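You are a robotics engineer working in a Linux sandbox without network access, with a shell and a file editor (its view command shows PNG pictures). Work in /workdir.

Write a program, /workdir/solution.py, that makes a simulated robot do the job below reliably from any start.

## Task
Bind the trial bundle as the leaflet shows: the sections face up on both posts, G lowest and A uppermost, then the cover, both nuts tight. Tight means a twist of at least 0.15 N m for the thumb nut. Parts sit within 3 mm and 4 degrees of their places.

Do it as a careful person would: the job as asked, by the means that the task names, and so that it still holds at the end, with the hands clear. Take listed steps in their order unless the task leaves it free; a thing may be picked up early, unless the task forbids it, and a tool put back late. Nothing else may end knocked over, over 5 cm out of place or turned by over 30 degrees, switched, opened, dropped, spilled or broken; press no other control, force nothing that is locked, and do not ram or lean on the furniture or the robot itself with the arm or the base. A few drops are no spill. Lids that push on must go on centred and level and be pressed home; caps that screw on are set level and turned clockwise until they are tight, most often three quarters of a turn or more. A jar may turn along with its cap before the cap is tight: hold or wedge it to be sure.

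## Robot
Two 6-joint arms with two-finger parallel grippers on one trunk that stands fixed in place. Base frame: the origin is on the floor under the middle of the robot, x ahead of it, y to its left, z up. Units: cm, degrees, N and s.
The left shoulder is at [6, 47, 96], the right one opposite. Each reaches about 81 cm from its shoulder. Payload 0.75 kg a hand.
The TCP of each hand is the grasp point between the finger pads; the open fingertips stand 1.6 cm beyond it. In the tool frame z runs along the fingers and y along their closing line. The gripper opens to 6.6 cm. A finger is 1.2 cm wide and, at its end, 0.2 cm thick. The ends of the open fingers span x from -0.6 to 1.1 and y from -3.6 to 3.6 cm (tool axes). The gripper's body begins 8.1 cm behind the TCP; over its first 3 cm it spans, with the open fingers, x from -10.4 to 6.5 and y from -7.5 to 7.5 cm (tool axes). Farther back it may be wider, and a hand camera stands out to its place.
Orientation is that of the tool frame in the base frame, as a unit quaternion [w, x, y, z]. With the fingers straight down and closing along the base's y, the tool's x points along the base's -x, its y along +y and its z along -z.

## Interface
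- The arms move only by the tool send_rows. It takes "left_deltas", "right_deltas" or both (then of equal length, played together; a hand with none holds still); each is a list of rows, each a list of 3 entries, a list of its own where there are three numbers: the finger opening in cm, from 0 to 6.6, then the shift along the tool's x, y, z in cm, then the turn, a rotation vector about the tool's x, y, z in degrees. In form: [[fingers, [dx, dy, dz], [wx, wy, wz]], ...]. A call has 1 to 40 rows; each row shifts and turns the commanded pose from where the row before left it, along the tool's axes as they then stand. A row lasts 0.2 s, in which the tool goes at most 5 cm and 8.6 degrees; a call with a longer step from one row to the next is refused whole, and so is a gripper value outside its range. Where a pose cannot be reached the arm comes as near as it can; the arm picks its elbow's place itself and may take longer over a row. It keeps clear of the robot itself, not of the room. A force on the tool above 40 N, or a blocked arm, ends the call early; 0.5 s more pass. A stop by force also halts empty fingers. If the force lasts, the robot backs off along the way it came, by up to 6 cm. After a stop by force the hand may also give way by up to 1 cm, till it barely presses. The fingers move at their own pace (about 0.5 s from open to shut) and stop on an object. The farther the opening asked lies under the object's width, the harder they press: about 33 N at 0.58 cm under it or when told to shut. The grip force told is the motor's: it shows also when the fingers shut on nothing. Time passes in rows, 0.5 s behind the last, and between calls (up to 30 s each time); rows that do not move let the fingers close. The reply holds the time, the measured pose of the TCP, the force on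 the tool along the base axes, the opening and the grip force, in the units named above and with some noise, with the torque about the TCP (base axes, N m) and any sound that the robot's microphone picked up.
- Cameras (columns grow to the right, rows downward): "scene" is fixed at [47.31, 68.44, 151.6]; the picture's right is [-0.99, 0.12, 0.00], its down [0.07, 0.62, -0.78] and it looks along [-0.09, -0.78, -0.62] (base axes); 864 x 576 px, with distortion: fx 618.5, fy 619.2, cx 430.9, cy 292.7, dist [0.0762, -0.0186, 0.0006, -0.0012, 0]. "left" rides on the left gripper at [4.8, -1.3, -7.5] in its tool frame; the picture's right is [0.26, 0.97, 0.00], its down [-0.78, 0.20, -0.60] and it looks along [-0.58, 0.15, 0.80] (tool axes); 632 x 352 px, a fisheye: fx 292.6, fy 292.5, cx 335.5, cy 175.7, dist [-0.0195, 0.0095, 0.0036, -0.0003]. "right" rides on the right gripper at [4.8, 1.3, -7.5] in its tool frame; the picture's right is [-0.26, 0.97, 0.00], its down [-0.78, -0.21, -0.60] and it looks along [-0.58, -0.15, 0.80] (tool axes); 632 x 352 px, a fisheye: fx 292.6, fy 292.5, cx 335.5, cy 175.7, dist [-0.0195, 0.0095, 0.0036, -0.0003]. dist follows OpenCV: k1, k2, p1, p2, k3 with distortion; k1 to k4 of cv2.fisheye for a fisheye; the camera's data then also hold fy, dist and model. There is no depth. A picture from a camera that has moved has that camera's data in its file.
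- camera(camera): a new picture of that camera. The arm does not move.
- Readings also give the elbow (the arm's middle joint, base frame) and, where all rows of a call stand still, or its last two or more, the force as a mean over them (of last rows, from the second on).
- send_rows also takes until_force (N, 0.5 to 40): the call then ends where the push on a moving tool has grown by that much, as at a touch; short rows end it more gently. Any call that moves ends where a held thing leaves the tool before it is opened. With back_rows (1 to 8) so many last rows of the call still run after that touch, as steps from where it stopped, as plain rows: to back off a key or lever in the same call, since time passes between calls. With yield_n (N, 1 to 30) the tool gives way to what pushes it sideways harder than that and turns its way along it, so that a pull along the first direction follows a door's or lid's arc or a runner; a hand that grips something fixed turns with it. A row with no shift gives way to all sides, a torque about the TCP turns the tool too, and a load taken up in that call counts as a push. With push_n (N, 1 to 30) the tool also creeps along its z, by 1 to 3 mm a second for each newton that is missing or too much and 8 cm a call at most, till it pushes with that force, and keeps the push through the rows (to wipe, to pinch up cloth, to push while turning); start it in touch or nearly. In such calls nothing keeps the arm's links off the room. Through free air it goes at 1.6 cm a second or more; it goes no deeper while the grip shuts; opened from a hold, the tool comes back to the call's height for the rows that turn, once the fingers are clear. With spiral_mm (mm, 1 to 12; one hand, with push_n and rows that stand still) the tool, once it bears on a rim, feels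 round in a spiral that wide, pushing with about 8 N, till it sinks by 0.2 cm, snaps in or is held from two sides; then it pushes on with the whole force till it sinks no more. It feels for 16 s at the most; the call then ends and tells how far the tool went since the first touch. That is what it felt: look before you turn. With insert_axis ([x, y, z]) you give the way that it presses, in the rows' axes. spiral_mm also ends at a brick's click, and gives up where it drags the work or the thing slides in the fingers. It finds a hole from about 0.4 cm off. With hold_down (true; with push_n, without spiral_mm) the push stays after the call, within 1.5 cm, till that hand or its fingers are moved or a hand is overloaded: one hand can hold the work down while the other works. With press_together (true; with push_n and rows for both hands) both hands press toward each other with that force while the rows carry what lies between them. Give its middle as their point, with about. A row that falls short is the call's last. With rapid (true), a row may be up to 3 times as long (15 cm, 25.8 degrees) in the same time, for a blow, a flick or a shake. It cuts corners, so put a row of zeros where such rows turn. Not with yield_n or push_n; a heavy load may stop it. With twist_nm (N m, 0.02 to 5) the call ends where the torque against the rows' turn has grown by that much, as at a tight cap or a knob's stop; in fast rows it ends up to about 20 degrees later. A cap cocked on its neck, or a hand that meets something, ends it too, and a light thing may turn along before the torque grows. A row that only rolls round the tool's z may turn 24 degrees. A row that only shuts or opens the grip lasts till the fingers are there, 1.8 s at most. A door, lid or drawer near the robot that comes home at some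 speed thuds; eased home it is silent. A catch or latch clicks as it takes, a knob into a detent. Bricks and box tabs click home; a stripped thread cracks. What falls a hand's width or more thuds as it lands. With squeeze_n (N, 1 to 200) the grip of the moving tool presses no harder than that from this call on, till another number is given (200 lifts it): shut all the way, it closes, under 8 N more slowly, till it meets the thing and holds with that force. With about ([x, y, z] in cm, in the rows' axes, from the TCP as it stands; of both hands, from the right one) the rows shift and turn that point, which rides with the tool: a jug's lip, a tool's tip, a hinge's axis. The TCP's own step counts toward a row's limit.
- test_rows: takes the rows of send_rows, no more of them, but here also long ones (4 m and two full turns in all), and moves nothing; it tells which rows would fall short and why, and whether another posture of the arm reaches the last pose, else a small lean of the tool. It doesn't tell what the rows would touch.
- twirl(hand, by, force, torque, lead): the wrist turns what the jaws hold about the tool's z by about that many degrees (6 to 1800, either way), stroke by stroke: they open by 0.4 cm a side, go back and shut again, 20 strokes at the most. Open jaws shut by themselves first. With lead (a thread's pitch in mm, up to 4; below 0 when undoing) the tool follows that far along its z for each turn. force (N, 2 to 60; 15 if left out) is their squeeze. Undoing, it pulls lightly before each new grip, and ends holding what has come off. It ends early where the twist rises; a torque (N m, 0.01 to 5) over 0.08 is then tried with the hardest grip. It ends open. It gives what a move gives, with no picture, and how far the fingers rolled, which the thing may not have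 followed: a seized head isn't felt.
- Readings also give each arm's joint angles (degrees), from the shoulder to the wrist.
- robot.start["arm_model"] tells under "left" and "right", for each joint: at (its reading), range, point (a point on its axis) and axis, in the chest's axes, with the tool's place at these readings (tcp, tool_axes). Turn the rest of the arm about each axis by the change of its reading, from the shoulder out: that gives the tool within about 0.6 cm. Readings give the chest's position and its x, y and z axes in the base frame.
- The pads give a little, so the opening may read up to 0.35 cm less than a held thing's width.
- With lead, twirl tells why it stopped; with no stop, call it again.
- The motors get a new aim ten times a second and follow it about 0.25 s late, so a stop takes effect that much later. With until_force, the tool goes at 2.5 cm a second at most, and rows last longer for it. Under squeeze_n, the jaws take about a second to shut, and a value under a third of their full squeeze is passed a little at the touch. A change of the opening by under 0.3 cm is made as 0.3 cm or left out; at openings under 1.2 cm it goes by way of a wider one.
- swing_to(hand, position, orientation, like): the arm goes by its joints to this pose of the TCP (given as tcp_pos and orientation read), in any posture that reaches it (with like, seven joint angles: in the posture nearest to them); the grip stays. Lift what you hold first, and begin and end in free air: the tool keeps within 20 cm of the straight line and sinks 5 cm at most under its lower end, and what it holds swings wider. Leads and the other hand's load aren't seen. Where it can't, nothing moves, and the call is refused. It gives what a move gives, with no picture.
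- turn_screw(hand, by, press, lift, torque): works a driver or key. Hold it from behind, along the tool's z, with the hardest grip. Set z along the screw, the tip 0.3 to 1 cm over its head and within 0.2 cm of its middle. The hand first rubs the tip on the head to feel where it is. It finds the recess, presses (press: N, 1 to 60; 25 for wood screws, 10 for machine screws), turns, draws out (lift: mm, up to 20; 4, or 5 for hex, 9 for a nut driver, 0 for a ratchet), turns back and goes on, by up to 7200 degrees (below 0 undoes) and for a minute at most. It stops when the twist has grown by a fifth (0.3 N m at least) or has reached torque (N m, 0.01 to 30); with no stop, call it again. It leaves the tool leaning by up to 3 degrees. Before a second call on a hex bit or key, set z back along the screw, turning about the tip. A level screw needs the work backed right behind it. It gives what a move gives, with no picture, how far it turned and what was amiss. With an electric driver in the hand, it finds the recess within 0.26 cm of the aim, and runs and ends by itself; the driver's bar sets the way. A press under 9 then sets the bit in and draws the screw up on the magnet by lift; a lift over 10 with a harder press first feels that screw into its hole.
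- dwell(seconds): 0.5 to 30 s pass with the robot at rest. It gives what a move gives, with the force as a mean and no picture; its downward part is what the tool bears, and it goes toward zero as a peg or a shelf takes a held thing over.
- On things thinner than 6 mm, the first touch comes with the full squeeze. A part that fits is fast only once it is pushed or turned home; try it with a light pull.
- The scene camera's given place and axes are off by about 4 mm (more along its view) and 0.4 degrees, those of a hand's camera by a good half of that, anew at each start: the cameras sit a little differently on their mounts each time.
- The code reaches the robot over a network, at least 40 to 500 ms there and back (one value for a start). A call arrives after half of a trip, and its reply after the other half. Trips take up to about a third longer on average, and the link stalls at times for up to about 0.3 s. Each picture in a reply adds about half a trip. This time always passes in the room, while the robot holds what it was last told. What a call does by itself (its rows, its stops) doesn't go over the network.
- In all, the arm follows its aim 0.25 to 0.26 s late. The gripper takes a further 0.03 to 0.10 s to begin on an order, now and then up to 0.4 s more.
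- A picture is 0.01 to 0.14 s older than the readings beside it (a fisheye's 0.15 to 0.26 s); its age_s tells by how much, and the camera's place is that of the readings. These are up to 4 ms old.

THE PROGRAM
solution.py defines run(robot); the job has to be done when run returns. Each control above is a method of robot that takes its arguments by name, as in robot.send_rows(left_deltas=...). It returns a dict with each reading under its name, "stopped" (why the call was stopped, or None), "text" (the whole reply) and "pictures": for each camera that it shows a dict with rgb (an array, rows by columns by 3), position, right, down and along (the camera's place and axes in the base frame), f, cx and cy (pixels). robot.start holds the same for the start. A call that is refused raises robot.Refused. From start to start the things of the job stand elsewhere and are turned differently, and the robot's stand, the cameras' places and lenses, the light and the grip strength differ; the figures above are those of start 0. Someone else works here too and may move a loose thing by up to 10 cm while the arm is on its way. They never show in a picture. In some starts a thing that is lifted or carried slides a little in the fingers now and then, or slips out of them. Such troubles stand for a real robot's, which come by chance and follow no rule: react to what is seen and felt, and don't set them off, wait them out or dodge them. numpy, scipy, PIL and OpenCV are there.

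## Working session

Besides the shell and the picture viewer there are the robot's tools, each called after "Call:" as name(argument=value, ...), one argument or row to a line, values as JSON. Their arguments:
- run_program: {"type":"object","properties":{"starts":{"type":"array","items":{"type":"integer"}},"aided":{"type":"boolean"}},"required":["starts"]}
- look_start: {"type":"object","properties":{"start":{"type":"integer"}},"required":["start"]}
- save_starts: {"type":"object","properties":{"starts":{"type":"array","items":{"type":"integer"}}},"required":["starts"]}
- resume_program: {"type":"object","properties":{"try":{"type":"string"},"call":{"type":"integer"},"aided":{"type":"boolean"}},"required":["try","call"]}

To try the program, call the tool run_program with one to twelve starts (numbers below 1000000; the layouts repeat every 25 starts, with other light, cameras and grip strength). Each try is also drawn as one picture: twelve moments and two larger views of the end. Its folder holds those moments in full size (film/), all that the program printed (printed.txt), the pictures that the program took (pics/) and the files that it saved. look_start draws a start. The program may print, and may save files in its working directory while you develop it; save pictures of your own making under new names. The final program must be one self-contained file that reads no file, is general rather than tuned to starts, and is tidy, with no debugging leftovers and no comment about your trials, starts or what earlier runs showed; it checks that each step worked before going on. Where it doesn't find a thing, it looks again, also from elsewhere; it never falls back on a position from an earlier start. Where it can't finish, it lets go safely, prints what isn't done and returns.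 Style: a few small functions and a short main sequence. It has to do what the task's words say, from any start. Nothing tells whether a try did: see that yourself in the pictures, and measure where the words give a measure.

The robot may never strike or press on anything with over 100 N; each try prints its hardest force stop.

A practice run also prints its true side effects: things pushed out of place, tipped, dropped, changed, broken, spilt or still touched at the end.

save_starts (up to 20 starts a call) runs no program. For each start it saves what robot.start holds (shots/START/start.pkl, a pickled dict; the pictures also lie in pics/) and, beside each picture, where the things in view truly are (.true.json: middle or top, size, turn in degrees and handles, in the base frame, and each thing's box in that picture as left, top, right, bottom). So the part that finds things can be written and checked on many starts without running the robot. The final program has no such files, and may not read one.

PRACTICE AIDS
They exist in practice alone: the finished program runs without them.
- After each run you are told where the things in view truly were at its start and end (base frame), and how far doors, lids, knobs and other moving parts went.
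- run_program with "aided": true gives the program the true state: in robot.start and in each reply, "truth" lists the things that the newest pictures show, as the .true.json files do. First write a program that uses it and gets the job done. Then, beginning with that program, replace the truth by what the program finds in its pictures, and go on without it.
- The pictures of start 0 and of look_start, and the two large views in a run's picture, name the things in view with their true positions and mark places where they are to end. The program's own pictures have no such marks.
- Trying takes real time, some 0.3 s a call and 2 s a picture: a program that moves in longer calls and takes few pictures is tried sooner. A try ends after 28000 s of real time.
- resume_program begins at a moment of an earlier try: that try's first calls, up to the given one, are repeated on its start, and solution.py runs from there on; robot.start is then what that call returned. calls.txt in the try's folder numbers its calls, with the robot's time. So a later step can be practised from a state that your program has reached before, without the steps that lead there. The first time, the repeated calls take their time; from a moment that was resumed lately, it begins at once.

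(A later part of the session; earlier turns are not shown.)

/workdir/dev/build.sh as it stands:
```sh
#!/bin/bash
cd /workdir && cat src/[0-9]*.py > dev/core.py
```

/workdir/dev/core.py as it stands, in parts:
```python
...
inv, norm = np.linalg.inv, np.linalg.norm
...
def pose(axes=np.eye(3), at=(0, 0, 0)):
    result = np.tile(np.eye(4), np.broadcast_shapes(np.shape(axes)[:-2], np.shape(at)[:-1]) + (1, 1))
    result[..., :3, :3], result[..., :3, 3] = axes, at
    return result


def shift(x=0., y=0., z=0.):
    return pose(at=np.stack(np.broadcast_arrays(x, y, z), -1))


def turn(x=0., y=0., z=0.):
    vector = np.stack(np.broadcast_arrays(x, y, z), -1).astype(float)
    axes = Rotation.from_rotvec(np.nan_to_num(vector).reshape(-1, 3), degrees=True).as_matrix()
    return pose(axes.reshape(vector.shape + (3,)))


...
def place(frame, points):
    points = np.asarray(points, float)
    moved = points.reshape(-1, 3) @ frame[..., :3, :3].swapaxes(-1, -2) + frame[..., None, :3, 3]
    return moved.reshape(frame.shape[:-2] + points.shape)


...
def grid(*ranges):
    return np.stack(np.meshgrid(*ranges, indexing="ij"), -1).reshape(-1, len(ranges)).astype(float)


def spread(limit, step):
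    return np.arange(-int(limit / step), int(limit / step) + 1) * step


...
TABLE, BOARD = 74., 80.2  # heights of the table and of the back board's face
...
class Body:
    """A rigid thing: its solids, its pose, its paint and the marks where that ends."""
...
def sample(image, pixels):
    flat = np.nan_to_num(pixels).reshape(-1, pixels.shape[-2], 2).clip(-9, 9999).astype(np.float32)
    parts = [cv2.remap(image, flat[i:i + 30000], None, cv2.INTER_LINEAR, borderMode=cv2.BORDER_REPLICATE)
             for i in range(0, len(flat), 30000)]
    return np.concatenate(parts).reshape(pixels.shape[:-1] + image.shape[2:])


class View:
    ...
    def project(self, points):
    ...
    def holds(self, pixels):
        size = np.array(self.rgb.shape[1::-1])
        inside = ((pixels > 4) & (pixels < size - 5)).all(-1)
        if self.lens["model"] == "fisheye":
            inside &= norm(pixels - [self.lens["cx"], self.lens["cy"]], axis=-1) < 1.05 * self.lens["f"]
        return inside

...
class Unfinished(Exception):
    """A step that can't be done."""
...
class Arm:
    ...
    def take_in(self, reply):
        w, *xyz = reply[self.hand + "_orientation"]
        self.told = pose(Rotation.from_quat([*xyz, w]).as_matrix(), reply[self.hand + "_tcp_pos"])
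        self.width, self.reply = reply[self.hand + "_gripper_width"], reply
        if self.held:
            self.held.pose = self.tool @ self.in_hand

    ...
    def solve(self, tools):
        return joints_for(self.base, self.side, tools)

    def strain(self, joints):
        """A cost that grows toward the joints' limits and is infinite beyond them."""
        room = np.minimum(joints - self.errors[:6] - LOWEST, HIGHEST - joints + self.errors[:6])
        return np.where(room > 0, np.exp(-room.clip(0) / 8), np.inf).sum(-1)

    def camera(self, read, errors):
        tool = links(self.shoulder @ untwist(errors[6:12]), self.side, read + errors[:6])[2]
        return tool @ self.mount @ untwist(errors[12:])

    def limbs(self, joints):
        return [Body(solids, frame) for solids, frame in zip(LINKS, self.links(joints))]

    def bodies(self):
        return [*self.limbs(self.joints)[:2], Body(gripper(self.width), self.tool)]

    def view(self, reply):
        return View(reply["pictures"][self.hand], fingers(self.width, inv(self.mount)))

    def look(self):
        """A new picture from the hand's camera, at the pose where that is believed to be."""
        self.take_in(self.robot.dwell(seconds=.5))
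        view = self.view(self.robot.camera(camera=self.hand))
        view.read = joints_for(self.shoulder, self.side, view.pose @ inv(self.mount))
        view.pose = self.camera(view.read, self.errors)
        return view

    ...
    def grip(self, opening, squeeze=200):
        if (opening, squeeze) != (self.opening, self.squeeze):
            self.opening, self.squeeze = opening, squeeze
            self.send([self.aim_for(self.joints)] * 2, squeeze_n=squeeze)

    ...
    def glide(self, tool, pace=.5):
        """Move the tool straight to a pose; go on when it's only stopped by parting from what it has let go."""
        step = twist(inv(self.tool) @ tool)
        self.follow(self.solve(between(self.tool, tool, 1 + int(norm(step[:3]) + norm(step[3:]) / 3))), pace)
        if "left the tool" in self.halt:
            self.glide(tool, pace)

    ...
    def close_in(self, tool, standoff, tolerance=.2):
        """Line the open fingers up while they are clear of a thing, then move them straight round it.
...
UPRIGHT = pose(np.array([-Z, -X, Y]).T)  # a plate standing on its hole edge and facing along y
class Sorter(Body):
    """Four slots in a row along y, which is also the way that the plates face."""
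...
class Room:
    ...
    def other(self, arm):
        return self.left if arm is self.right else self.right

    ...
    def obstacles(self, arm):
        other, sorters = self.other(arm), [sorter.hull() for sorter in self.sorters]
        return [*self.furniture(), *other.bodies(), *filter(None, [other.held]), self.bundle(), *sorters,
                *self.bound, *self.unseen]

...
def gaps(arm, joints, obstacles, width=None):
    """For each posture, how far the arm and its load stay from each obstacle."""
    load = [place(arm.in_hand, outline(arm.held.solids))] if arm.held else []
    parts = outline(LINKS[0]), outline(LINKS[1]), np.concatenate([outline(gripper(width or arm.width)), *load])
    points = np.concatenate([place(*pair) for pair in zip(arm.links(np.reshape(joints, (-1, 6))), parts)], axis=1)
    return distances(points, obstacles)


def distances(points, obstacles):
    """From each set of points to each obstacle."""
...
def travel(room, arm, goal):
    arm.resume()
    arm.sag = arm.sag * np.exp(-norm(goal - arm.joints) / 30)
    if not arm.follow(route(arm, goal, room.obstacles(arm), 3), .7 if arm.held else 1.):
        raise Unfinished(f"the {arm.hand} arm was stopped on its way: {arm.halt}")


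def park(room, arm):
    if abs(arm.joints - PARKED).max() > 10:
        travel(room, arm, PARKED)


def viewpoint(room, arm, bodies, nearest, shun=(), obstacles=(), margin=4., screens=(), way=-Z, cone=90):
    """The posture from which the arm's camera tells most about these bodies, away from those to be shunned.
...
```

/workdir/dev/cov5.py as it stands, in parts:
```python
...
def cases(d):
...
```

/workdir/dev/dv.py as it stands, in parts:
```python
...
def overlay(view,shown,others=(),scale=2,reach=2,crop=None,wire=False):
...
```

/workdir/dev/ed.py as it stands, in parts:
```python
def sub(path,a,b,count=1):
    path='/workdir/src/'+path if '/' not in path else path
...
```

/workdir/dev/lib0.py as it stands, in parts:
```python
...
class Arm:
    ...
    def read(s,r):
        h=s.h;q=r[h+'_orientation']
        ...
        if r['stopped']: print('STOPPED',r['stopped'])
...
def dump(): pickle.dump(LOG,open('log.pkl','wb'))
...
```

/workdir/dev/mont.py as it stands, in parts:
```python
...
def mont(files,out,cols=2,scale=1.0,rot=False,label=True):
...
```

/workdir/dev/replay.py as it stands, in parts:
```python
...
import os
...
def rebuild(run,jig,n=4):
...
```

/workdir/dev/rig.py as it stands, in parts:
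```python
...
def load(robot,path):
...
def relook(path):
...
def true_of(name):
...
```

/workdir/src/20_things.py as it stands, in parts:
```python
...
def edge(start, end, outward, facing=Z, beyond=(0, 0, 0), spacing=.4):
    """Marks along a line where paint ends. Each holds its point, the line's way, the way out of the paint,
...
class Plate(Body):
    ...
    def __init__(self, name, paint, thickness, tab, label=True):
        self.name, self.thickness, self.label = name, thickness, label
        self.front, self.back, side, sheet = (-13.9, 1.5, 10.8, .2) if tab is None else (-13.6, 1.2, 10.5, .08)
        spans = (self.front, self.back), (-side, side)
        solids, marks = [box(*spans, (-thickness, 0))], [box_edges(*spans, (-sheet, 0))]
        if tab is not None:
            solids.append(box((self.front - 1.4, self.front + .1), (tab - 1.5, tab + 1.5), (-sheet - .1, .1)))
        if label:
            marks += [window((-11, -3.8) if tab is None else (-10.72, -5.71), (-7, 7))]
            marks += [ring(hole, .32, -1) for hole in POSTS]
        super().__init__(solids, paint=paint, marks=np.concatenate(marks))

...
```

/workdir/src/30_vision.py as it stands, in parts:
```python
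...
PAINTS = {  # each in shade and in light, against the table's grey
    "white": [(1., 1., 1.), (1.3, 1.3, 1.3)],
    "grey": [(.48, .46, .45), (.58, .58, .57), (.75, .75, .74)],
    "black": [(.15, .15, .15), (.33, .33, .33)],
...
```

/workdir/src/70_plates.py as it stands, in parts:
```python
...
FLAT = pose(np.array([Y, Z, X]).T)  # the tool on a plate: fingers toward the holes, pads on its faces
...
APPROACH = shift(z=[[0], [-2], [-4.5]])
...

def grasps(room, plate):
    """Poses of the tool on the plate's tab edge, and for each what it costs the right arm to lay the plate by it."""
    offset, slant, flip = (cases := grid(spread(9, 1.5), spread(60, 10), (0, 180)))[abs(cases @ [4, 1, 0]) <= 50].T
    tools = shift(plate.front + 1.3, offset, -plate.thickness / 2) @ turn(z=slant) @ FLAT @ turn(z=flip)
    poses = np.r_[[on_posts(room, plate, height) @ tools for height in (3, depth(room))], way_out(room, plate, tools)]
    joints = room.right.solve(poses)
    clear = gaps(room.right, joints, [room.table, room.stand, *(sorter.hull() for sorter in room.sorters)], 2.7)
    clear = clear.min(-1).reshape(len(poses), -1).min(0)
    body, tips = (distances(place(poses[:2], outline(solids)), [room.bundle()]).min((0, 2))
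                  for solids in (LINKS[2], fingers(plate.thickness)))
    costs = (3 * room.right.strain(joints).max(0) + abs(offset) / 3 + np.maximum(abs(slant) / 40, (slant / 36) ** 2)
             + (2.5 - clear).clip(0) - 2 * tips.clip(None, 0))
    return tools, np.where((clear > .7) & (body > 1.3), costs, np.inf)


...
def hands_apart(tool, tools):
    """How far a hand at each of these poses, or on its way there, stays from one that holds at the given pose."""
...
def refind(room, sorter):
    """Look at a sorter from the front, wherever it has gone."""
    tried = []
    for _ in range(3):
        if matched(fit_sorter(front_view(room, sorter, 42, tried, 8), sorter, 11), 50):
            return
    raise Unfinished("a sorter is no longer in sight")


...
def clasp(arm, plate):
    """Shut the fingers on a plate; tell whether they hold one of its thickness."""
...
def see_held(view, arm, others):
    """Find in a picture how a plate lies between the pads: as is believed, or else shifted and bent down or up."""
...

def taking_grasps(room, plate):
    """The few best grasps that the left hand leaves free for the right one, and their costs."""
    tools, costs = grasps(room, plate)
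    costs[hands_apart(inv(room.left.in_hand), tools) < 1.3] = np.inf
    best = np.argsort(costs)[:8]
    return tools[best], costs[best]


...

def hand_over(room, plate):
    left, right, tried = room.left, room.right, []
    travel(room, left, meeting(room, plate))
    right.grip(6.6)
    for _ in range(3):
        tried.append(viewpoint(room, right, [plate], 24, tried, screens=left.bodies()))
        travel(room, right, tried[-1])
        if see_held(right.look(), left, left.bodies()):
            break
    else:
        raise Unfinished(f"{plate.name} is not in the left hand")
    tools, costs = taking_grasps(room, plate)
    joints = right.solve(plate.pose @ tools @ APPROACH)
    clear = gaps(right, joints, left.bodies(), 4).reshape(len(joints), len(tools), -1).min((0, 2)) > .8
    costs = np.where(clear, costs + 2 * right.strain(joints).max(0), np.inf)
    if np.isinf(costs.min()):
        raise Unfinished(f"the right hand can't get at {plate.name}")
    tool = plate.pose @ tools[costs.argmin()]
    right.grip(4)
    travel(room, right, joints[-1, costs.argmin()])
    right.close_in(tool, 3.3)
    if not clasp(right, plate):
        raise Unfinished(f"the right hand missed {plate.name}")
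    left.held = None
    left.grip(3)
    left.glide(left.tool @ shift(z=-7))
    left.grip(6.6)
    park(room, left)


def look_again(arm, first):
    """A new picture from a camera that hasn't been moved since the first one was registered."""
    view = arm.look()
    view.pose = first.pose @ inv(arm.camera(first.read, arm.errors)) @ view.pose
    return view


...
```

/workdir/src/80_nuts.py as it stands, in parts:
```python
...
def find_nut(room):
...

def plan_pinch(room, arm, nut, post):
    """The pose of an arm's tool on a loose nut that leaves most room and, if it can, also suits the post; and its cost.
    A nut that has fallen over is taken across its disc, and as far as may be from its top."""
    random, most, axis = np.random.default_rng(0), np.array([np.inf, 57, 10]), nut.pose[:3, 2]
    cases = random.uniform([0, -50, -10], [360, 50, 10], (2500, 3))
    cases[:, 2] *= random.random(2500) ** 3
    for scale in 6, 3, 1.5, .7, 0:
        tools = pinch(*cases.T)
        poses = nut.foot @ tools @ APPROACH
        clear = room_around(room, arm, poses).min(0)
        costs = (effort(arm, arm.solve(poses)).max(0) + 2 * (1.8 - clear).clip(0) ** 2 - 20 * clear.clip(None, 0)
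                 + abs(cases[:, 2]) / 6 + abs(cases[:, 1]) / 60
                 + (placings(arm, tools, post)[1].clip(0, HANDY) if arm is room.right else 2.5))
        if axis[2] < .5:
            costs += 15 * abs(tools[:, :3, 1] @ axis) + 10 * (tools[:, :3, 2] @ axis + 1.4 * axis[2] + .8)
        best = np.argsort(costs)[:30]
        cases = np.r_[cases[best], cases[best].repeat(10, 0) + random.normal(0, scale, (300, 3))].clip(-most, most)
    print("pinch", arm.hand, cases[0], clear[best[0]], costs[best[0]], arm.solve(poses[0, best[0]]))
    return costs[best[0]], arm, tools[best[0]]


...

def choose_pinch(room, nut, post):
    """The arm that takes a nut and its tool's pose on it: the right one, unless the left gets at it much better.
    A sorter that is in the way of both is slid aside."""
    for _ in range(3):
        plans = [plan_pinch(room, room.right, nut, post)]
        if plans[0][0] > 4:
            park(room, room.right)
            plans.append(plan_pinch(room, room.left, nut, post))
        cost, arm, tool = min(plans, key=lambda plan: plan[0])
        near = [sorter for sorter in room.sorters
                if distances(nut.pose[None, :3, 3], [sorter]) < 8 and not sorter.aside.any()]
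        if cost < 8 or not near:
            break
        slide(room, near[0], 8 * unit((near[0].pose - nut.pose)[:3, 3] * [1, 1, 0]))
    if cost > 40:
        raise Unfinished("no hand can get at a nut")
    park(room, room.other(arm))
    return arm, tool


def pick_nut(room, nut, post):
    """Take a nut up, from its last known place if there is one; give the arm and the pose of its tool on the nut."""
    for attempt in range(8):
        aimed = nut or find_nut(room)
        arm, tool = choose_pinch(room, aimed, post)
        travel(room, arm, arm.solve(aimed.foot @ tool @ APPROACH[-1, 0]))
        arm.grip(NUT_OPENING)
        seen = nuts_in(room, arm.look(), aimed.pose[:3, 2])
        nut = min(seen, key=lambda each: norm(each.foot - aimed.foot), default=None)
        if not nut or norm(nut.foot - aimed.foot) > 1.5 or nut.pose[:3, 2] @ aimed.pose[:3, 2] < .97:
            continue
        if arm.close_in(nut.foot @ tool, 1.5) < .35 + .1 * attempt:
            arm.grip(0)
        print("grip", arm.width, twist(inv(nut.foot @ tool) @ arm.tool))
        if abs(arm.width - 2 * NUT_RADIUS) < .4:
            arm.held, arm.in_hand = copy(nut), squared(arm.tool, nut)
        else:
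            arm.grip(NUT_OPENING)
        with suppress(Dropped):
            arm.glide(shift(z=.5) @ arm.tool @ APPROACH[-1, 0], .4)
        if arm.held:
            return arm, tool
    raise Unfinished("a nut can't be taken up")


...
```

View /workdir/view/a.png

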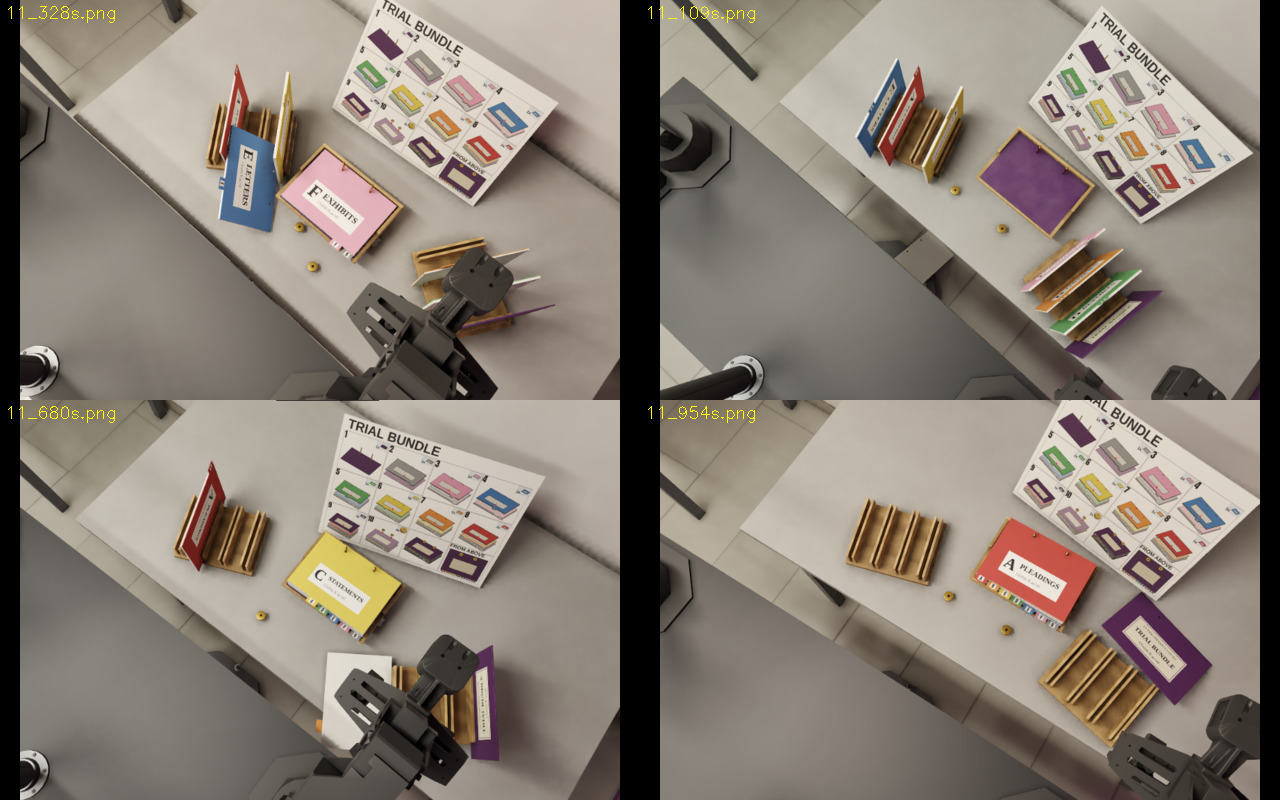

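```bash
cd /workdir && python3 - <<'E'
import sys; sys.path.insert(0,'dev')
from ed import sub
# nuts: shun poses from which the nut wasn't confirmed
f='src/80_nuts.py'
sub(f,'def plan_pinch(room, arm, nut, post):','def plan_pinch(room, arm, nut, post, shun):')
sub(f,'''                 + abs(cases[:, 2]) / 6 + abs(cases[:, 1]) / 60
''','''                 + abs(cases[:, 2]) / 6 + abs(cases[:, 1]) / 60
                 + sum(2 * np.exp(-2 * norm(tools - other, axis=(1, 2))) for other in shun)
''')
sub(f,'def choose_pinch(room, nut, post):','def choose_pinch(room, nut, post, shun):')
sub(f,'plan_pinch(room, room.right, nut, post)','plan_pinch(room, room.right, nut, post, shun)')
sub(f,'plan_pinch(room, room.left, nut, post)','plan_pinch(room, room.left, nut, post, shun)')
sub(f,'''    for attempt in range(8):
        aimed = nut or find_nut(room)
        arm, tool = choose_pinch(room, aimed, post)
''','''    tried = []
    for attempt in range(12):
        aimed = nut or find_nut(room)
        arm, tool = choose_pinch(room, aimed, post, tried[1:])
''')
sub(f,'''        if not nut or norm(nut.foot - aimed.foot) > 1.5 or nut.pose[:3, 2] @ aimed.pose[:3, 2] < .97:
            continue
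        if arm.close_in(nut.foot @ tool, 1.5) < .35 + .1 * attempt:''','''        if not nut or norm(nut.foot - aimed.foot) > 1.5 or nut.pose[:3, 2] @ aimed.pose[:3, 2] < .97:
            tried.append(tool)
            continue
        if arm.close_in(nut.foot @ tool, 1.5) < .35 + .1 * (attempt - len(tried)):''')
# vision: the table apart from white paper
sub('src/30_vision.py','''    "white": [(1., 1., 1.), (1.3, 1.3, 1.3)],
''','''    "table": [(1., 1., 1.)],
    "white": [(1.3, 1.3, 1.3)],
''')
f='src/20_things.py'
sub(f,'''        self.name, self.thickness, self.label = name, thickness, label
        self.front, self.back, side, sheet = (-13.9, 1.5, 10.8, .2) if tab is None else (-13.6, 1.2, 10.5, .08)
        spans = (self.front, self.back), (-side, side)
''','''        self.name, self.thickness, self.tab, self.label = name, thickness, tab, label
        self.front, self.back, self.side, sheet = (-13.9, 1.5, 10.8, .2) if tab is None else (-13.6, 1.2, 10.5, .08)
        self.middle = shift((self.front + self.back) / 2, 0, -thickness / 2)
        spans = (self.front, self.back), (-self.side, self.side)
''')
f='src/70_plates.py'
s=open(f).read()
a=s.index('def taking_grasps'); b=s.index('def look_again')
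s=s[:a]+'''def taking_grasps(room, giver):
    """The few best grasps that a hand leaves free for the other one, and their costs. The left one takes a side."""
    if giver is room.left:
        tools, costs = grasps(room, giver.held)
    else:
        quarter, offset, slant, flip = grid((1, 3), spread(3, 3), spread(30, 30), (0, 180)).T
        tools, costs = on_rim(giver.held, quarter, offset, slant, flip), abs(offset) / 3 + abs(slant) / 40
    costs[hands_apart(inv(giver.in_hand), tools) < 1.3] = np.inf
    best = np.argsort(costs)[:8]
    return tools[best], costs[best]


def meeting(room, giver):
    """A posture of an arm that offers its plate where the other one can take it."""
    taker, random = room.other(giver), np.random.default_rng(0)
    tools, taking_costs = taking_grasps(room, giver)
    for most in 50, 180, 180:
        bounds = [22, -22, 104, -180, -most, -20], [48, 22, 120, 180, most, 20]
        x, y, z, yaw, swing, lean = random.uniform(*bounds, (8000, 6)).T
        poses = shift(x, y, z) @ turn(z=yaw) @ UPRIGHT @ turn(z=swing) @ turn(y=lean) @ shift(-giver.held.front)
        giving, which = giver.solve(poses @ inv(giver.in_hand)), random.integers(4, size=len(poses))
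        taking = taker.solve(poses @ tools[which] @ APPROACH)
        costs = (taking_costs[which] + 2 * giver.strain(giving) + taker.strain(taking).sum(0) + abs(lean) / 60
                 + norm(giving - giver.joints, axis=1) / 200 + abs(taking[0, :, 3]) / 300)
        for i in np.argsort(costs)[:min(200, np.isfinite(costs).sum())]:
            if (gaps(giver, giving[i], room.obstacles(giver)).min() > 2
                    and gaps(taker, taking[:, i], giver.limbs(giving[i]), 4).min() > 1.3):
                return giving[i]
    raise Unfinished(f"no place to hand {giver.held.name} over")


def hand_over(room, giver):
    taker, plate, tried = room.other(giver), giver.held, []
    travel(room, giver, meeting(room, giver))
    taker.grip(6.6)
    for _ in range(3):
        tried.append(viewpoint(room, taker, [plate], 24, tried, screens=giver.bodies()))
        travel(room, taker, tried[-1])
        if see_held(taker.look(), giver, giver.bodies()):
            break
    else:
        raise Unfinished(f"{plate.name} is not seen in the {giver.hand} hand")
    tools, costs = taking_grasps(room, giver)
    joints = taker.solve(plate.pose @ tools @ APPROACH)
    clear = gaps(taker, joints, giver.bodies(), 4).reshape(len(joints), len(tools), -1).min((0, 2)) > .8
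    costs = np.where(clear, costs + 2 * taker.strain(joints).max(0), np.inf)
    if np.isinf(costs.min()):
        raise Unfinished(f"the {taker.hand} hand can't get at {plate.name}")
    tool = plate.pose @ tools[costs.argmin()]
    taker.grip(4)
    travel(room, taker, joints[-1, costs.argmin()])
    taker.close_in(tool, 3.3)
    if not clasp(taker, plate):
        raise Unfinished(f"the {taker.hand} hand missed {plate.name}")
    giver.held = None
    giver.grip(3)
    giver.glide(giver.tool @ shift(z=-7))
    giver.grip(6.6)
    park(room, giver)


'''+s[b:]
open(f,'w').write(s)
sub(f,'''def grasps(room, plate):''','''def on_rim(plate, quarter, offset, slant, flip):
    """The tool on a plate's edge, so many quarter turns from the tab edge."""
    half = np.where(quarter % 2, plate.side, (plate.back - plate.front) / 2)
    return plate.middle @ turn(z=90 * quarter) @ shift(1.3 - half, offset) @ turn(z=slant) @ FLAT @ turn(z=flip)


def grasps(room, plate):''')
sub(f,'''    tools = shift(plate.front + 1.3, offset, -plate.thickness / 2) @ turn(z=slant) @ FLAT @ turn(z=flip)
''','''    tools = on_rim(plate, 0, offset, slant, flip)
''')
sub(f,'        hand_over(room, plate)\n','        hand_over(room, room.left)\n')
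E
dev/build.sh; ls runs/048_start304/*.pkl | tail -5; ls runs/057_start630/look3[2-4]*; tail -12 runs/060_start677/calls.txt; cat dev/layouts.py | head -30
```

```text
runs/048_start304/look141.pkl
runs/048_start304/look144.pkl
runs/048_start304/look147.pkl
runs/048_start304/look153.pkl
runs/048_start304/look158.pkl
runs/057_start630/look322.pkl
runs/057_start630/look330.pkl
runs/057_start630/look346.pkl
474 924.3 s send_rows
475 926.5 s send_rows
476 927.6 s swing_to
477 936.5 s send_rows
478 939.0 s send_rows
479 940.2 s send_rows
480 941.7 s send_rows
481 942.8 s swing_to
482 949.8 s send_rows
483 951.3 s send_rows
484 952.4 s swing_to
485 953.6 s send_rows
import sys; sys.path.insert(0,'/workdir/dev')
import os; os.chdir('/workdir')
from truths import load
JIG={0:(53.5,-10),11:(53.5,-20),13:(48.5,-10),20:(38.5,-15),22:(43.5,-20),23:(48.5,-15)}
LET={'costs':'G','exhibits':'F','letters':'E','reports':'D','statements':'C','orders':'B','pleadings':'A','front':'V'}
def layout(s):
    T=load(s); d={'nuts':[],'plates':{}}
    for t in T:
        n=t['name'].split()[0]
        if n in LET: d['plates'][LET[n]]=(t['centre'][0],t['centre'][1],t['yaw'])
        if n=='back': d['jig']=tuple(t['centre'][:2])
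        if n=='thumb': d['nuts'].append(tuple(t['centre'][:2]))
        if n=='leaflet': d['leaflet']=(t['centre'],t['yaw'],t['size'],t['tilt'])
    if 'jig' not in d: d['jig']=JIG[s%25]
    if s==0: d['nuts']=layout(25)['nuts']
    return d
```

```bash
cd /workdir && sed -n '466,480p' runs/060_start677/calls.txt | tr '\n' ';'; cat > solution.py <<'E'
def run(robot):
    print([l for l in robot.start["text"].split("\n") if not l.startswith(("left","chest"))], robot.start["stopped"])
E
```

```text
466 911.8 s camera;467 913.2 s send_rows;468 914.7 s send_rows;469 915.8 s swing_to;470 916.8 s send_rows;471 918.9 s send_rows;472 921.1 s send_rows;473 922.4 s send_rows;474 924.3 s send_rows;475 926.5 s send_rows;476 927.6 s swing_to;477 936.5 s send_rows;478 939.0 s send_rows;479 940.2 s send_rows;480 941.7 s send_rows;
```

Call:
resume_program(
  try="runs/060_start677",
  call=478,
)

```text
start 677: the program ran to its end; ended at 939 s after 0 calls; force stops 0; side effects: none; picture: runs/064_start677/film.png
truly, at the start (base frame, cm): costs section middle [45.7, 8.5, 83.5], turned -164.0 degrees; exhibits section middle [41.9, -36.2, 83.5], turned -11.0 degrees; letters section middle [42.6, 19.1, 83.5], turned -164.0 degrees; reports section middle [39.7, -46.9, 83.5], turned -11.0 degrees; statements section middle [47.2, 3.2, 83.5], turned -164.0 degrees; orders section middle [40.8, -41.6, 83.5], turned -11.0 degrees; pleadings section middle [44.2, 13.8, 83.5], turned -164.0 degrees; front cover middle [38.6, -52.3, 83.1], turned -11.0 degrees; thumb nut middle [40.4, -6.0, 74.6], turned -70.0 degrees; thumb nut middle [40.6, -21.3, 74.6], turned -74.0 degrees; back board middle [53.5, -20.0, 82.7], turned -90.0 degrees; paper sorter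 middle [44.9, 11.2, 76.5], turned -74.0 degrees; paper sorter middle [40.3, -44.3, 76.5], turned -101.0 degrees
truly, at the end (base frame, cm): costs section middle [52.7, -20.2, 80.5], turned -90.0 degrees; exhibits section middle [52.7, -20.2, 81.0], turned -89.0 degrees; letters section middle [52.7, -20.1, 81.6], turned -90.0 degrees; reports section middle [52.8, -20.1, 82.2], turned -90.0 degrees; statements section middle [52.7, -20.2, 82.8], turned -90.0 degrees; orders section middle [52.7, -20.2, 83.4], turned -90.0 degrees; pleadings section middle [52.7, -20.2, 83.8], turned -89.0 degrees; front cover middle [54.7, -50.8, 76.7], turned -109.0 degrees; thumb nut middle [40.4, -6.0, 74.6], turned -70.0 degrees; thumb nut middle [40.6, -21.3, 74.6], turned -74.0 degrees; paper sorter middle [40.3, -44.3, 76.5], turned -101.0 degrees; back board middle [53.4, -20.1, 82.7], turned -90.0 degrees; leaflet middle [77.3, -27.3, 87.3], turned -99.0 degrees
['clock: 939.0', 'right_tcp_pos: [45.65, -40.12, 102.93]', 'right_orientation: [0.397, 0.776, 0.07, 0.485]', 'right_wrist_force: [-0.7, -1.0, -0.7]', 'right_torque: [-0.08, -0.07, 0.08]', 'right_gripper_width: 0.0', 'right_grasp_force: 26.1', 'right_joint angles: [37.2, 0.2, 0.0, 128.4, -91.7, 67.8, -97.5]', 'right_elbow: [10.8, -43.3, 126.0]', "right joints allow a turn about the tool's z of: [270.0, -70.0]", 'stopped in row 6 (right hand): the held thing left the tool; the commanded pose is now the measured one'] stopped in row 6 (right hand): the held thing left the tool; the commanded pose is now the measured one
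```

```bash
cd /workdir && cat > src/75_fallen.py <<'E'
# ---------------------------------------------------------------- a plate that has fallen

def evolve(cost, low, high):
    """Search for the case between these bounds that costs least; give its cost and the case."""
    random = np.random.default_rng(0)
    cases = random.uniform(low, high, (12000, len(low)))
    for scale in np.geomspace(.06, .002, 14):
        costs = np.concatenate([cost(*part.T) for part in np.array_split(cases, len(cases) // 900)])
        best = cases[np.argsort(costs)[:60]]
        steps = random.normal(0, scale, (840, len(low))) * np.subtract(high, low)
        cases = np.r_[best, best.repeat(14, 0) + steps].clip(low, high)
    return costs.min(), best[0]


def likeness(view, plate, frames):
    """For each pose of a plate, how well the picture shows the side that it then turns to the camera.
    A section's back is white but for the tab."""
    dots = place(plate.middle @ turn(z=6), grid(spread(10, 1.4), spread(13, 1.4), [0]))
    inside = distances(dots[:, None], [Body(plate.solids[:1])])[:, 0] < 0
    painted = inside & ((abs(dots[:, 0] + 8) > 2.7) | (abs(dots[:, 1]) > 7))

    def share(paint, points):
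        pixels = view.project(place(frames, points))
        return sample(view.share(paint), pixels) * view.holds(pixels)

    paint = share(plate.paint, dots)
    face, back = (paint @ (2. * part - 1) / part.sum() for part in (painted, inside))
    if plate.tab is not None:
        tab = share(plate.paint, grid([plate.front - .7], plate.tab + spread(1, 1), [0])).mean(-1)
        back = share("white", dots) @ (2. * inside - 1) / inside.sum() * (.6 + .4 * tab)
    return np.where(place(inv(frames), view.pose[:3, 3])[:, 2] > 0, face, back)


def see_fallen(views, plate, near):
    """Find a plate that lies or leans anyhow near a point; tell whether the pictures show it well."""
    def frames(x, y, z, roll, pitch, yaw, side):
        turned = turn(roll, pitch) @ turn(z=yaw) @ turn(x=180 * (side > 0)) @ inv(plate.middle)
        return shift(near[0] + x, near[1] + y, TABLE + z - place(turned, plate.solids[0].points)[..., 2].min(-1)) @ turned

    cost, case = evolve(lambda *case: -np.mean([likeness(view, plate, frames(*case)) for view in views], axis=0),
                        [-25, -25, 0, -90, -90, -200, -1], [25, 25, 11, 90, 90, 200, 1])
    plate.pose = frames(*case)
    print("fallen", cost, case, (plate.pose @ plate.middle)[:3, 3])
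    return cost < -.5


def find_fallen(room, plate):
    """Look from several sides at the table under the place where a plate was last."""
    near, ghost, tried, views = (plate.pose @ plate.middle)[:2, 3], copy(plate), [], []
    ghost.pose = shift(*near, BOARD) @ inv(plate.middle)
    arm = room.left if near[1] > 0 else room.right
    park(room, room.other(arm))
    arm.grip(6.6)
    for _ in range(6):
        tried.append(viewpoint(room, arm, [ghost], 40, tried, margin=6, cone=40))
        travel(room, arm, tried[-1])
        views.append(arm.look())
        if len(views) > 2 and see_fallen(views[-3:], plate, near):
            return
    raise Unfinished(f"{plate.name} has fallen and is not found")


E
dev/build.sh; cat > dev/fa0.py <<'E'
import sys; sys.path.insert(0,'/workdir/dev')
from replay import *
room=rebuild('060_start677',(53.45,-20.05)); room.stack+=room.plates[:7]
print([len(a.sightings) for a in (room.left,room.right)])
room.sorters=[Sorter(shift(44.9,11.2,74)@turn(z=-164),[]),Sorter(shift(40.3,-44.3,74)@turn(z=-11),[])]
room.plates[7].pose=shift(50,-45,102)@inv(room.plates[7].middle)
st=room.robot.start; room.robot=room.left.robot=room.right.robot=None
pickle.dump((room,478,st),open('/workdir/runs/060_start677/ck_drop.pkl','wb'))
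E
python3 dev/fa0.py; cat > solution.py <<'E'
import sys; sys.path.insert(0,'/workdir/dev')
from rig import *
def run(robot):
    room=load(robot,'runs/060_start677/ck_drop.pkl')
    for a in room.left,room.right: a.take_in(robot.start); a.aim=a.told
    room.right.opening=0
    plate=room.plates[7]
    t=time.process_time()
    try: find_fallen(room,plate)
    finally: print(open('log.txt').read(),time.process_time()-t,true_of('cover'))
E
```

```text
[3, 4]
```

Call:
resume_program(
  try="runs/060_start677",
  call=478,
  aided=true,
)

```text
start 677: the program crashed; ended at 999 s after 25 calls; force stops 0; side effects: tb cover on the floor; picture: runs/065_start677/film.png
truly, at the start (base frame, cm): costs section middle [45.7, 8.5, 83.5], turned -164.0 degrees; exhibits section middle [41.9, -36.2, 83.5], turned -11.0 degrees; letters section middle [42.6, 19.1, 83.5], turned -164.0 degrees; reports section middle [39.7, -46.9, 83.5], turned -11.0 degrees; statements section middle [47.2, 3.2, 83.5], turned -164.0 degrees; orders section middle [40.8, -41.6, 83.5], turned -11.0 degrees; pleadings section middle [44.2, 13.8, 83.5], turned -164.0 degrees; front cover middle [38.6, -52.3, 83.1], turned -11.0 degrees; thumb nut middle [40.4, -6.0, 74.6], turned -70.0 degrees; thumb nut middle [40.6, -21.3, 74.6], turned -74.0 degrees; back board middle [53.5, -20.0, 82.7], turned -90.0 degrees; paper sorter middle [44.9, 11.2, 76.5], turned -74.0 degrees; paper sorter middle [40.3, -44.3, 76.5], turned -101.0 degrees
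truly, at the end (base frame, cm): costs section middle [52.7, -20.2, 80.5], turned -90.0 degrees; exhibits section middle [52.7, -20.2, 81.0], turned -89.0 degrees; letters section middle [52.7, -20.1, 81.6], turned -90.0 degrees; reports section middle [52.8, -20.1, 82.2], turned -90.0 degrees; statements section middle [52.7, -20.2, 82.8], turned -90.0 degrees; orders section middle [52.7, -20.2, 83.4], turned -90.0 degrees; pleadings section middle [52.7, -20.2, 83.8], turned -89.0 degrees; thumb nut middle [40.4, -6.0, 74.6], turned -70.0 degrees; thumb nut middle [40.6, -21.3, 74.6], turned -74.0 degrees; back board middle [53.4, -20.1, 82.7], turned -90.0 degrees; paper sorter middle [40.3, -44.3, 76.5], turned -101.0 degrees; leaflet middle [77.0, -27.4, 87.3], turned -100.0 degrees
  SOUND 481 ['heard: thud, thud']
491 fallen -0.29636971742675633 [ -24.94  -16.36    2.43  -64.68  -29.09 -155.83    0.78] [ 25.06 -61.36  86.68]
495 fallen -0.29984029104976456 [-24.98 -16.89   2.32 -58.63 -25.67 196.87   0.14] [ 25.02 -61.89  86.82]
499 fallen -0.27370008599803314 [ -9.75 -24.83   7.44  55.67 -17.75  22.21  -0.36] [ 40.25 -69.83  92.76]
503 fallen -0.40976792891523806 [ -11.67  -24.85    6.27   49.18    1.32 -150.55   -0.71] [ 38.33 -69.85  90.28]
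 9.843293617 {'name': 'front cover', 'centre': [16.3, -26.4, 52.0], 'size': [21.6, 15.4, 0.2], 'yaw': -99.0, 'tilt': 98, 'foot_top_z': [39.5, 64.5]}
Traceback (most recent call last):
  File "solution.py", line 9, in run
    try: find_fallen(room,plate)
         ~~~~~~~~~~~^^^^^^^^^^^^
  File "/workdir/dev/core.py", line 1381, in find_fallen
    raise Unfinished(f"{plate.name} has fallen and is not found")
core.Unfinished: cover has fallen and is not found
```

View /workdir/runs/065_start677/film.png

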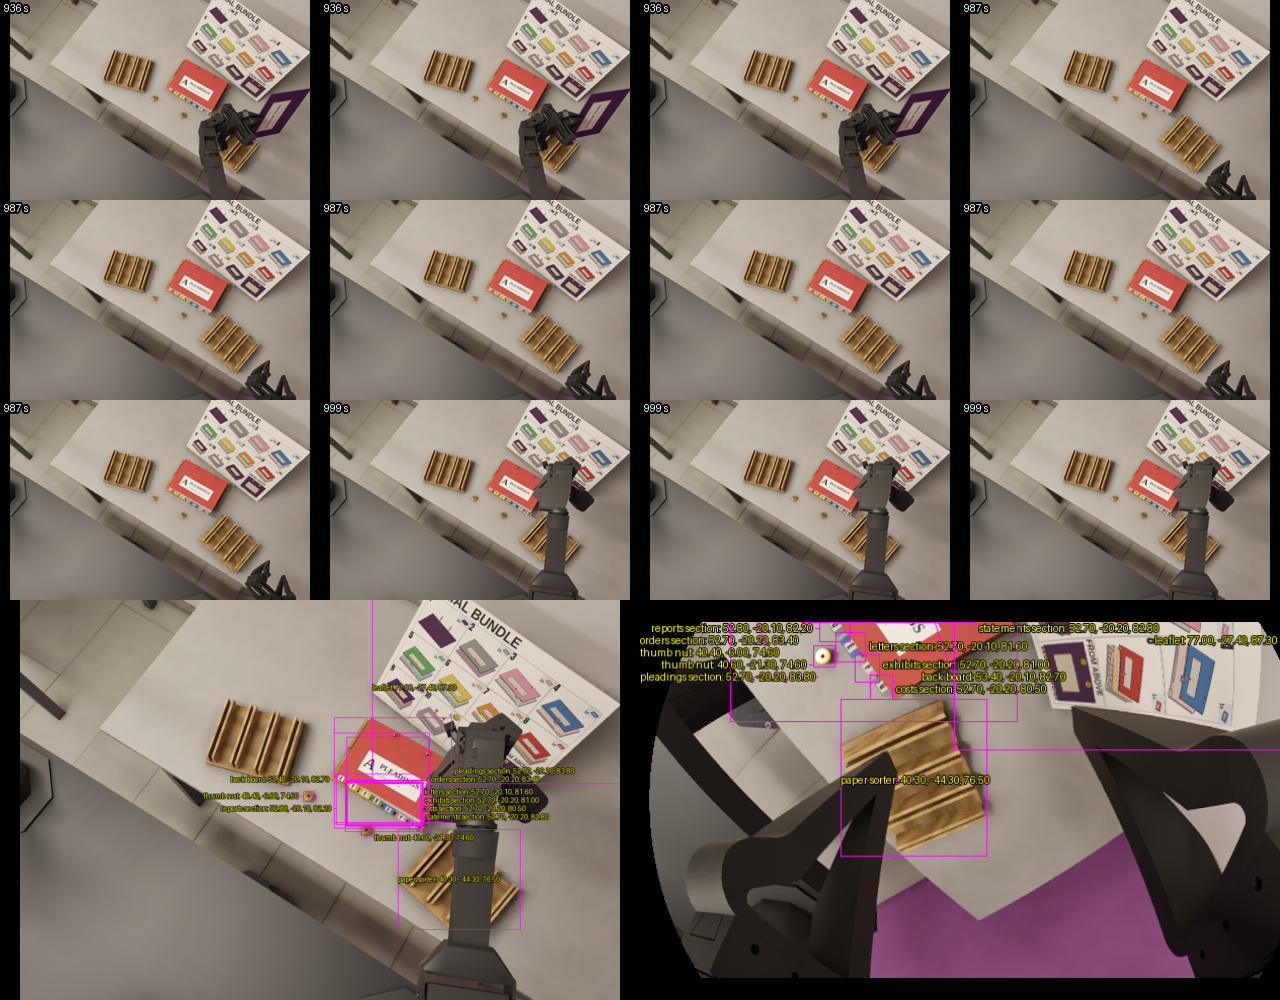

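```bash
cd /workdir && grep -E '^#|clock|right_tcp|right_gripper|heard|right_wrist' runs/065_start677/replies.txt | head -24 | cut -c1-100 | paste -sd' ' | sed 's/#/\n#/g'; ls runs/065_start677/film runs/064_start677/film
```

```text
#479 send<grip<find_fallen send_rows {'right_deltas': 2, 'squeeze_n': 200} clock: 942.2 right_tcp_pos: [43.04, -27.68, 101.27] right_wrist_force: [2.5, 1.9, -2.0] right_gripper_width: 6.59 
#480 resume<travel<find_fallen swing_to {'hand': 'right', 'position': [43.03202755673507, -27.682936 clock: 943.6 right_tcp_pos: [43.05, -27.67, 101.28] right_wrist_force: [1.8, 2.2, -2.4] right_gripper_width: 6.59 
#481 send<follow<travel send_rows {'right_deltas': 27} clock: 949.9 right_tcp_pos: [30.26, -43.92, 104.32] right_wrist_force: [0.3, 1.3, -4.4] right_gripper_width: 6.59 heard: thud, thud 
#482 look<look<find_fallen dwell {'seconds': 0.5} clock: 951.3 right_tcp_pos: [30.24, -43.96, 104.39] right_wrist_force: [1.7, 0.2, -2.5] right_gripper_width: 6.59 
#483 look<look<find_fallen camera {'camera': 'right'} 
#484 resume<travel<find_fallen swing_to {'hand': 'right', 'position': [30.158586039308027, -44.01893 clock: 953.1
runs/064_start677/film:
00_0s.png
01_48s.png
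02_78s.png
03_117s.png
04_152s.png
05_220s.png
06_278s.png
07_385s.png
08_488s.png
09_683s.png
10_803s.png
11_939s.png

runs/065_start677/film:
00_936s.png
01_936s.png
02_936s.png
03_987s.png
04_987s.png
05_987s.png
06_987s.png
07_987s.png
08_987s.png
09_999s.png
10_999s.png
11_999s.png
```

```bash
cd /workdir; sed -i 's/room.right.opening=0/room.right.opening=3.5/' solution.py
```

```text
(no output)
```

Call:
resume_program(
  try="runs/060_start677",
  call=485,
  aided=true,
)

```text
start 677: the program ran to its end; ended at 998 s after 18 calls; force stops 0; side effects: none; picture: runs/066_start677/film.png
truly, at the start (base frame, cm): costs section middle [45.7, 8.5, 83.5], turned -164.0 degrees; exhibits section middle [41.9, -36.2, 83.5], turned -11.0 degrees; letters section middle [42.6, 19.1, 83.5], turned -164.0 degrees; reports section middle [39.7, -46.9, 83.5], turned -11.0 degrees; statements section middle [47.2, 3.2, 83.5], turned -164.0 degrees; orders section middle [40.8, -41.6, 83.5], turned -11.0 degrees; pleadings section middle [44.2, 13.8, 83.5], turned -164.0 degrees; front cover middle [38.6, -52.3, 83.1], turned -11.0 degrees; thumb nut middle [40.4, -6.0, 74.6], turned -70.0 degrees; thumb nut middle [40.6, -21.3, 74.6], turned -74.0 degrees; back board middle [53.5, -20.0, 82.7], turned -90.0 degrees; paper sorter middle [44.9, 11.2, 76.5], turned -74.0 degrees; paper sorter middle [40.3, -44.3, 76.5], turned -101.0 degrees
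truly, at the end (base frame, cm): costs section middle [52.7, -20.2, 80.5], turned -90.0 degrees; exhibits section middle [52.7, -20.2, 81.0], turned -89.0 degrees; letters section middle [52.7, -20.1, 81.6], turned -90.0 degrees; reports section middle [52.8, -20.1, 82.2], turned -90.0 degrees; statements section middle [52.7, -20.2, 82.8], turned -90.0 degrees; orders section middle [52.7, -20.2, 83.4], turned -90.0 degrees; pleadings section middle [52.7, -20.2, 83.8], turned -90.0 degrees; front cover middle [33.2, -28.1, 77.6], turned -109.0 degrees; thumb nut middle [40.4, -6.0, 74.6], turned -70.0 degrees; thumb nut middle [40.6, -21.3, 74.6], turned -74.0 degrees; paper sorter middle [40.3, -44.3, 76.5], turned -101.0 degrees
491 fallen -0.3893913815538244 [-23.58 -23.42   0.16   5.98 -89.51 151.94  -0.26] [ 26.42 -68.42  86.4 ]
496 fallen -0.5068168686806668 [-12.78  13.51   0.04 -17.49 -41.75 153.53   0.78] [ 37.22 -31.49  80.07]
 5.136900988000001 {'name': 'front cover', 'centre': [33.2, -28.1, 77.6], 'size': [21.6, 15.4, 0.2], 'yaw': -109.0, 'tilt': 20, 'foot_top_z': [74.0, 81.1]}
```

```bash
cd /workdir && cat > dev/fa1.py <<'E'
import sys; sys.path.insert(0,'/workdir/dev')
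from rig import *
d=sys.argv[1]; k=int(sys.argv[2]); near=eval(sys.argv[3]); sl=slice(*eval(sys.argv[4])) if len(sys.argv)>4 else slice(0,4)
L=[relook(p[9:]) for p in sorted(glob.glob(f'/workdir/runs/{d}/look*.pkl'))[sl]]
room=L[0][0]; plate=room.plates[k]; views=[l[2] for l in L]
t=time.time(); see_fallen(views,plate,near); print(time.time()-t)
ims=[]
for v in views:
    ims.append(overlay(v,[],scale=1,wire=[plate])); ims.append((255*np.dstack([v.share('white'),v.share(plate.paint),v.share(plate.paint)])).astype(np.uint8))
mont(ims[::2]+ims[1::2],'/workdir/view/a.png',len(views),.65 if len(views)>3 else .8)
E
python3 dev/fa1.py 066_start677 7 "(45,-35)"
```

```text
 fallen -0.37922486934095156 [ -8.25   2.92   0.15 -17.81 -41.46 -21.37   0.7 ] [ 36.75 -32.08  79.92]
2.5905778408050537
```

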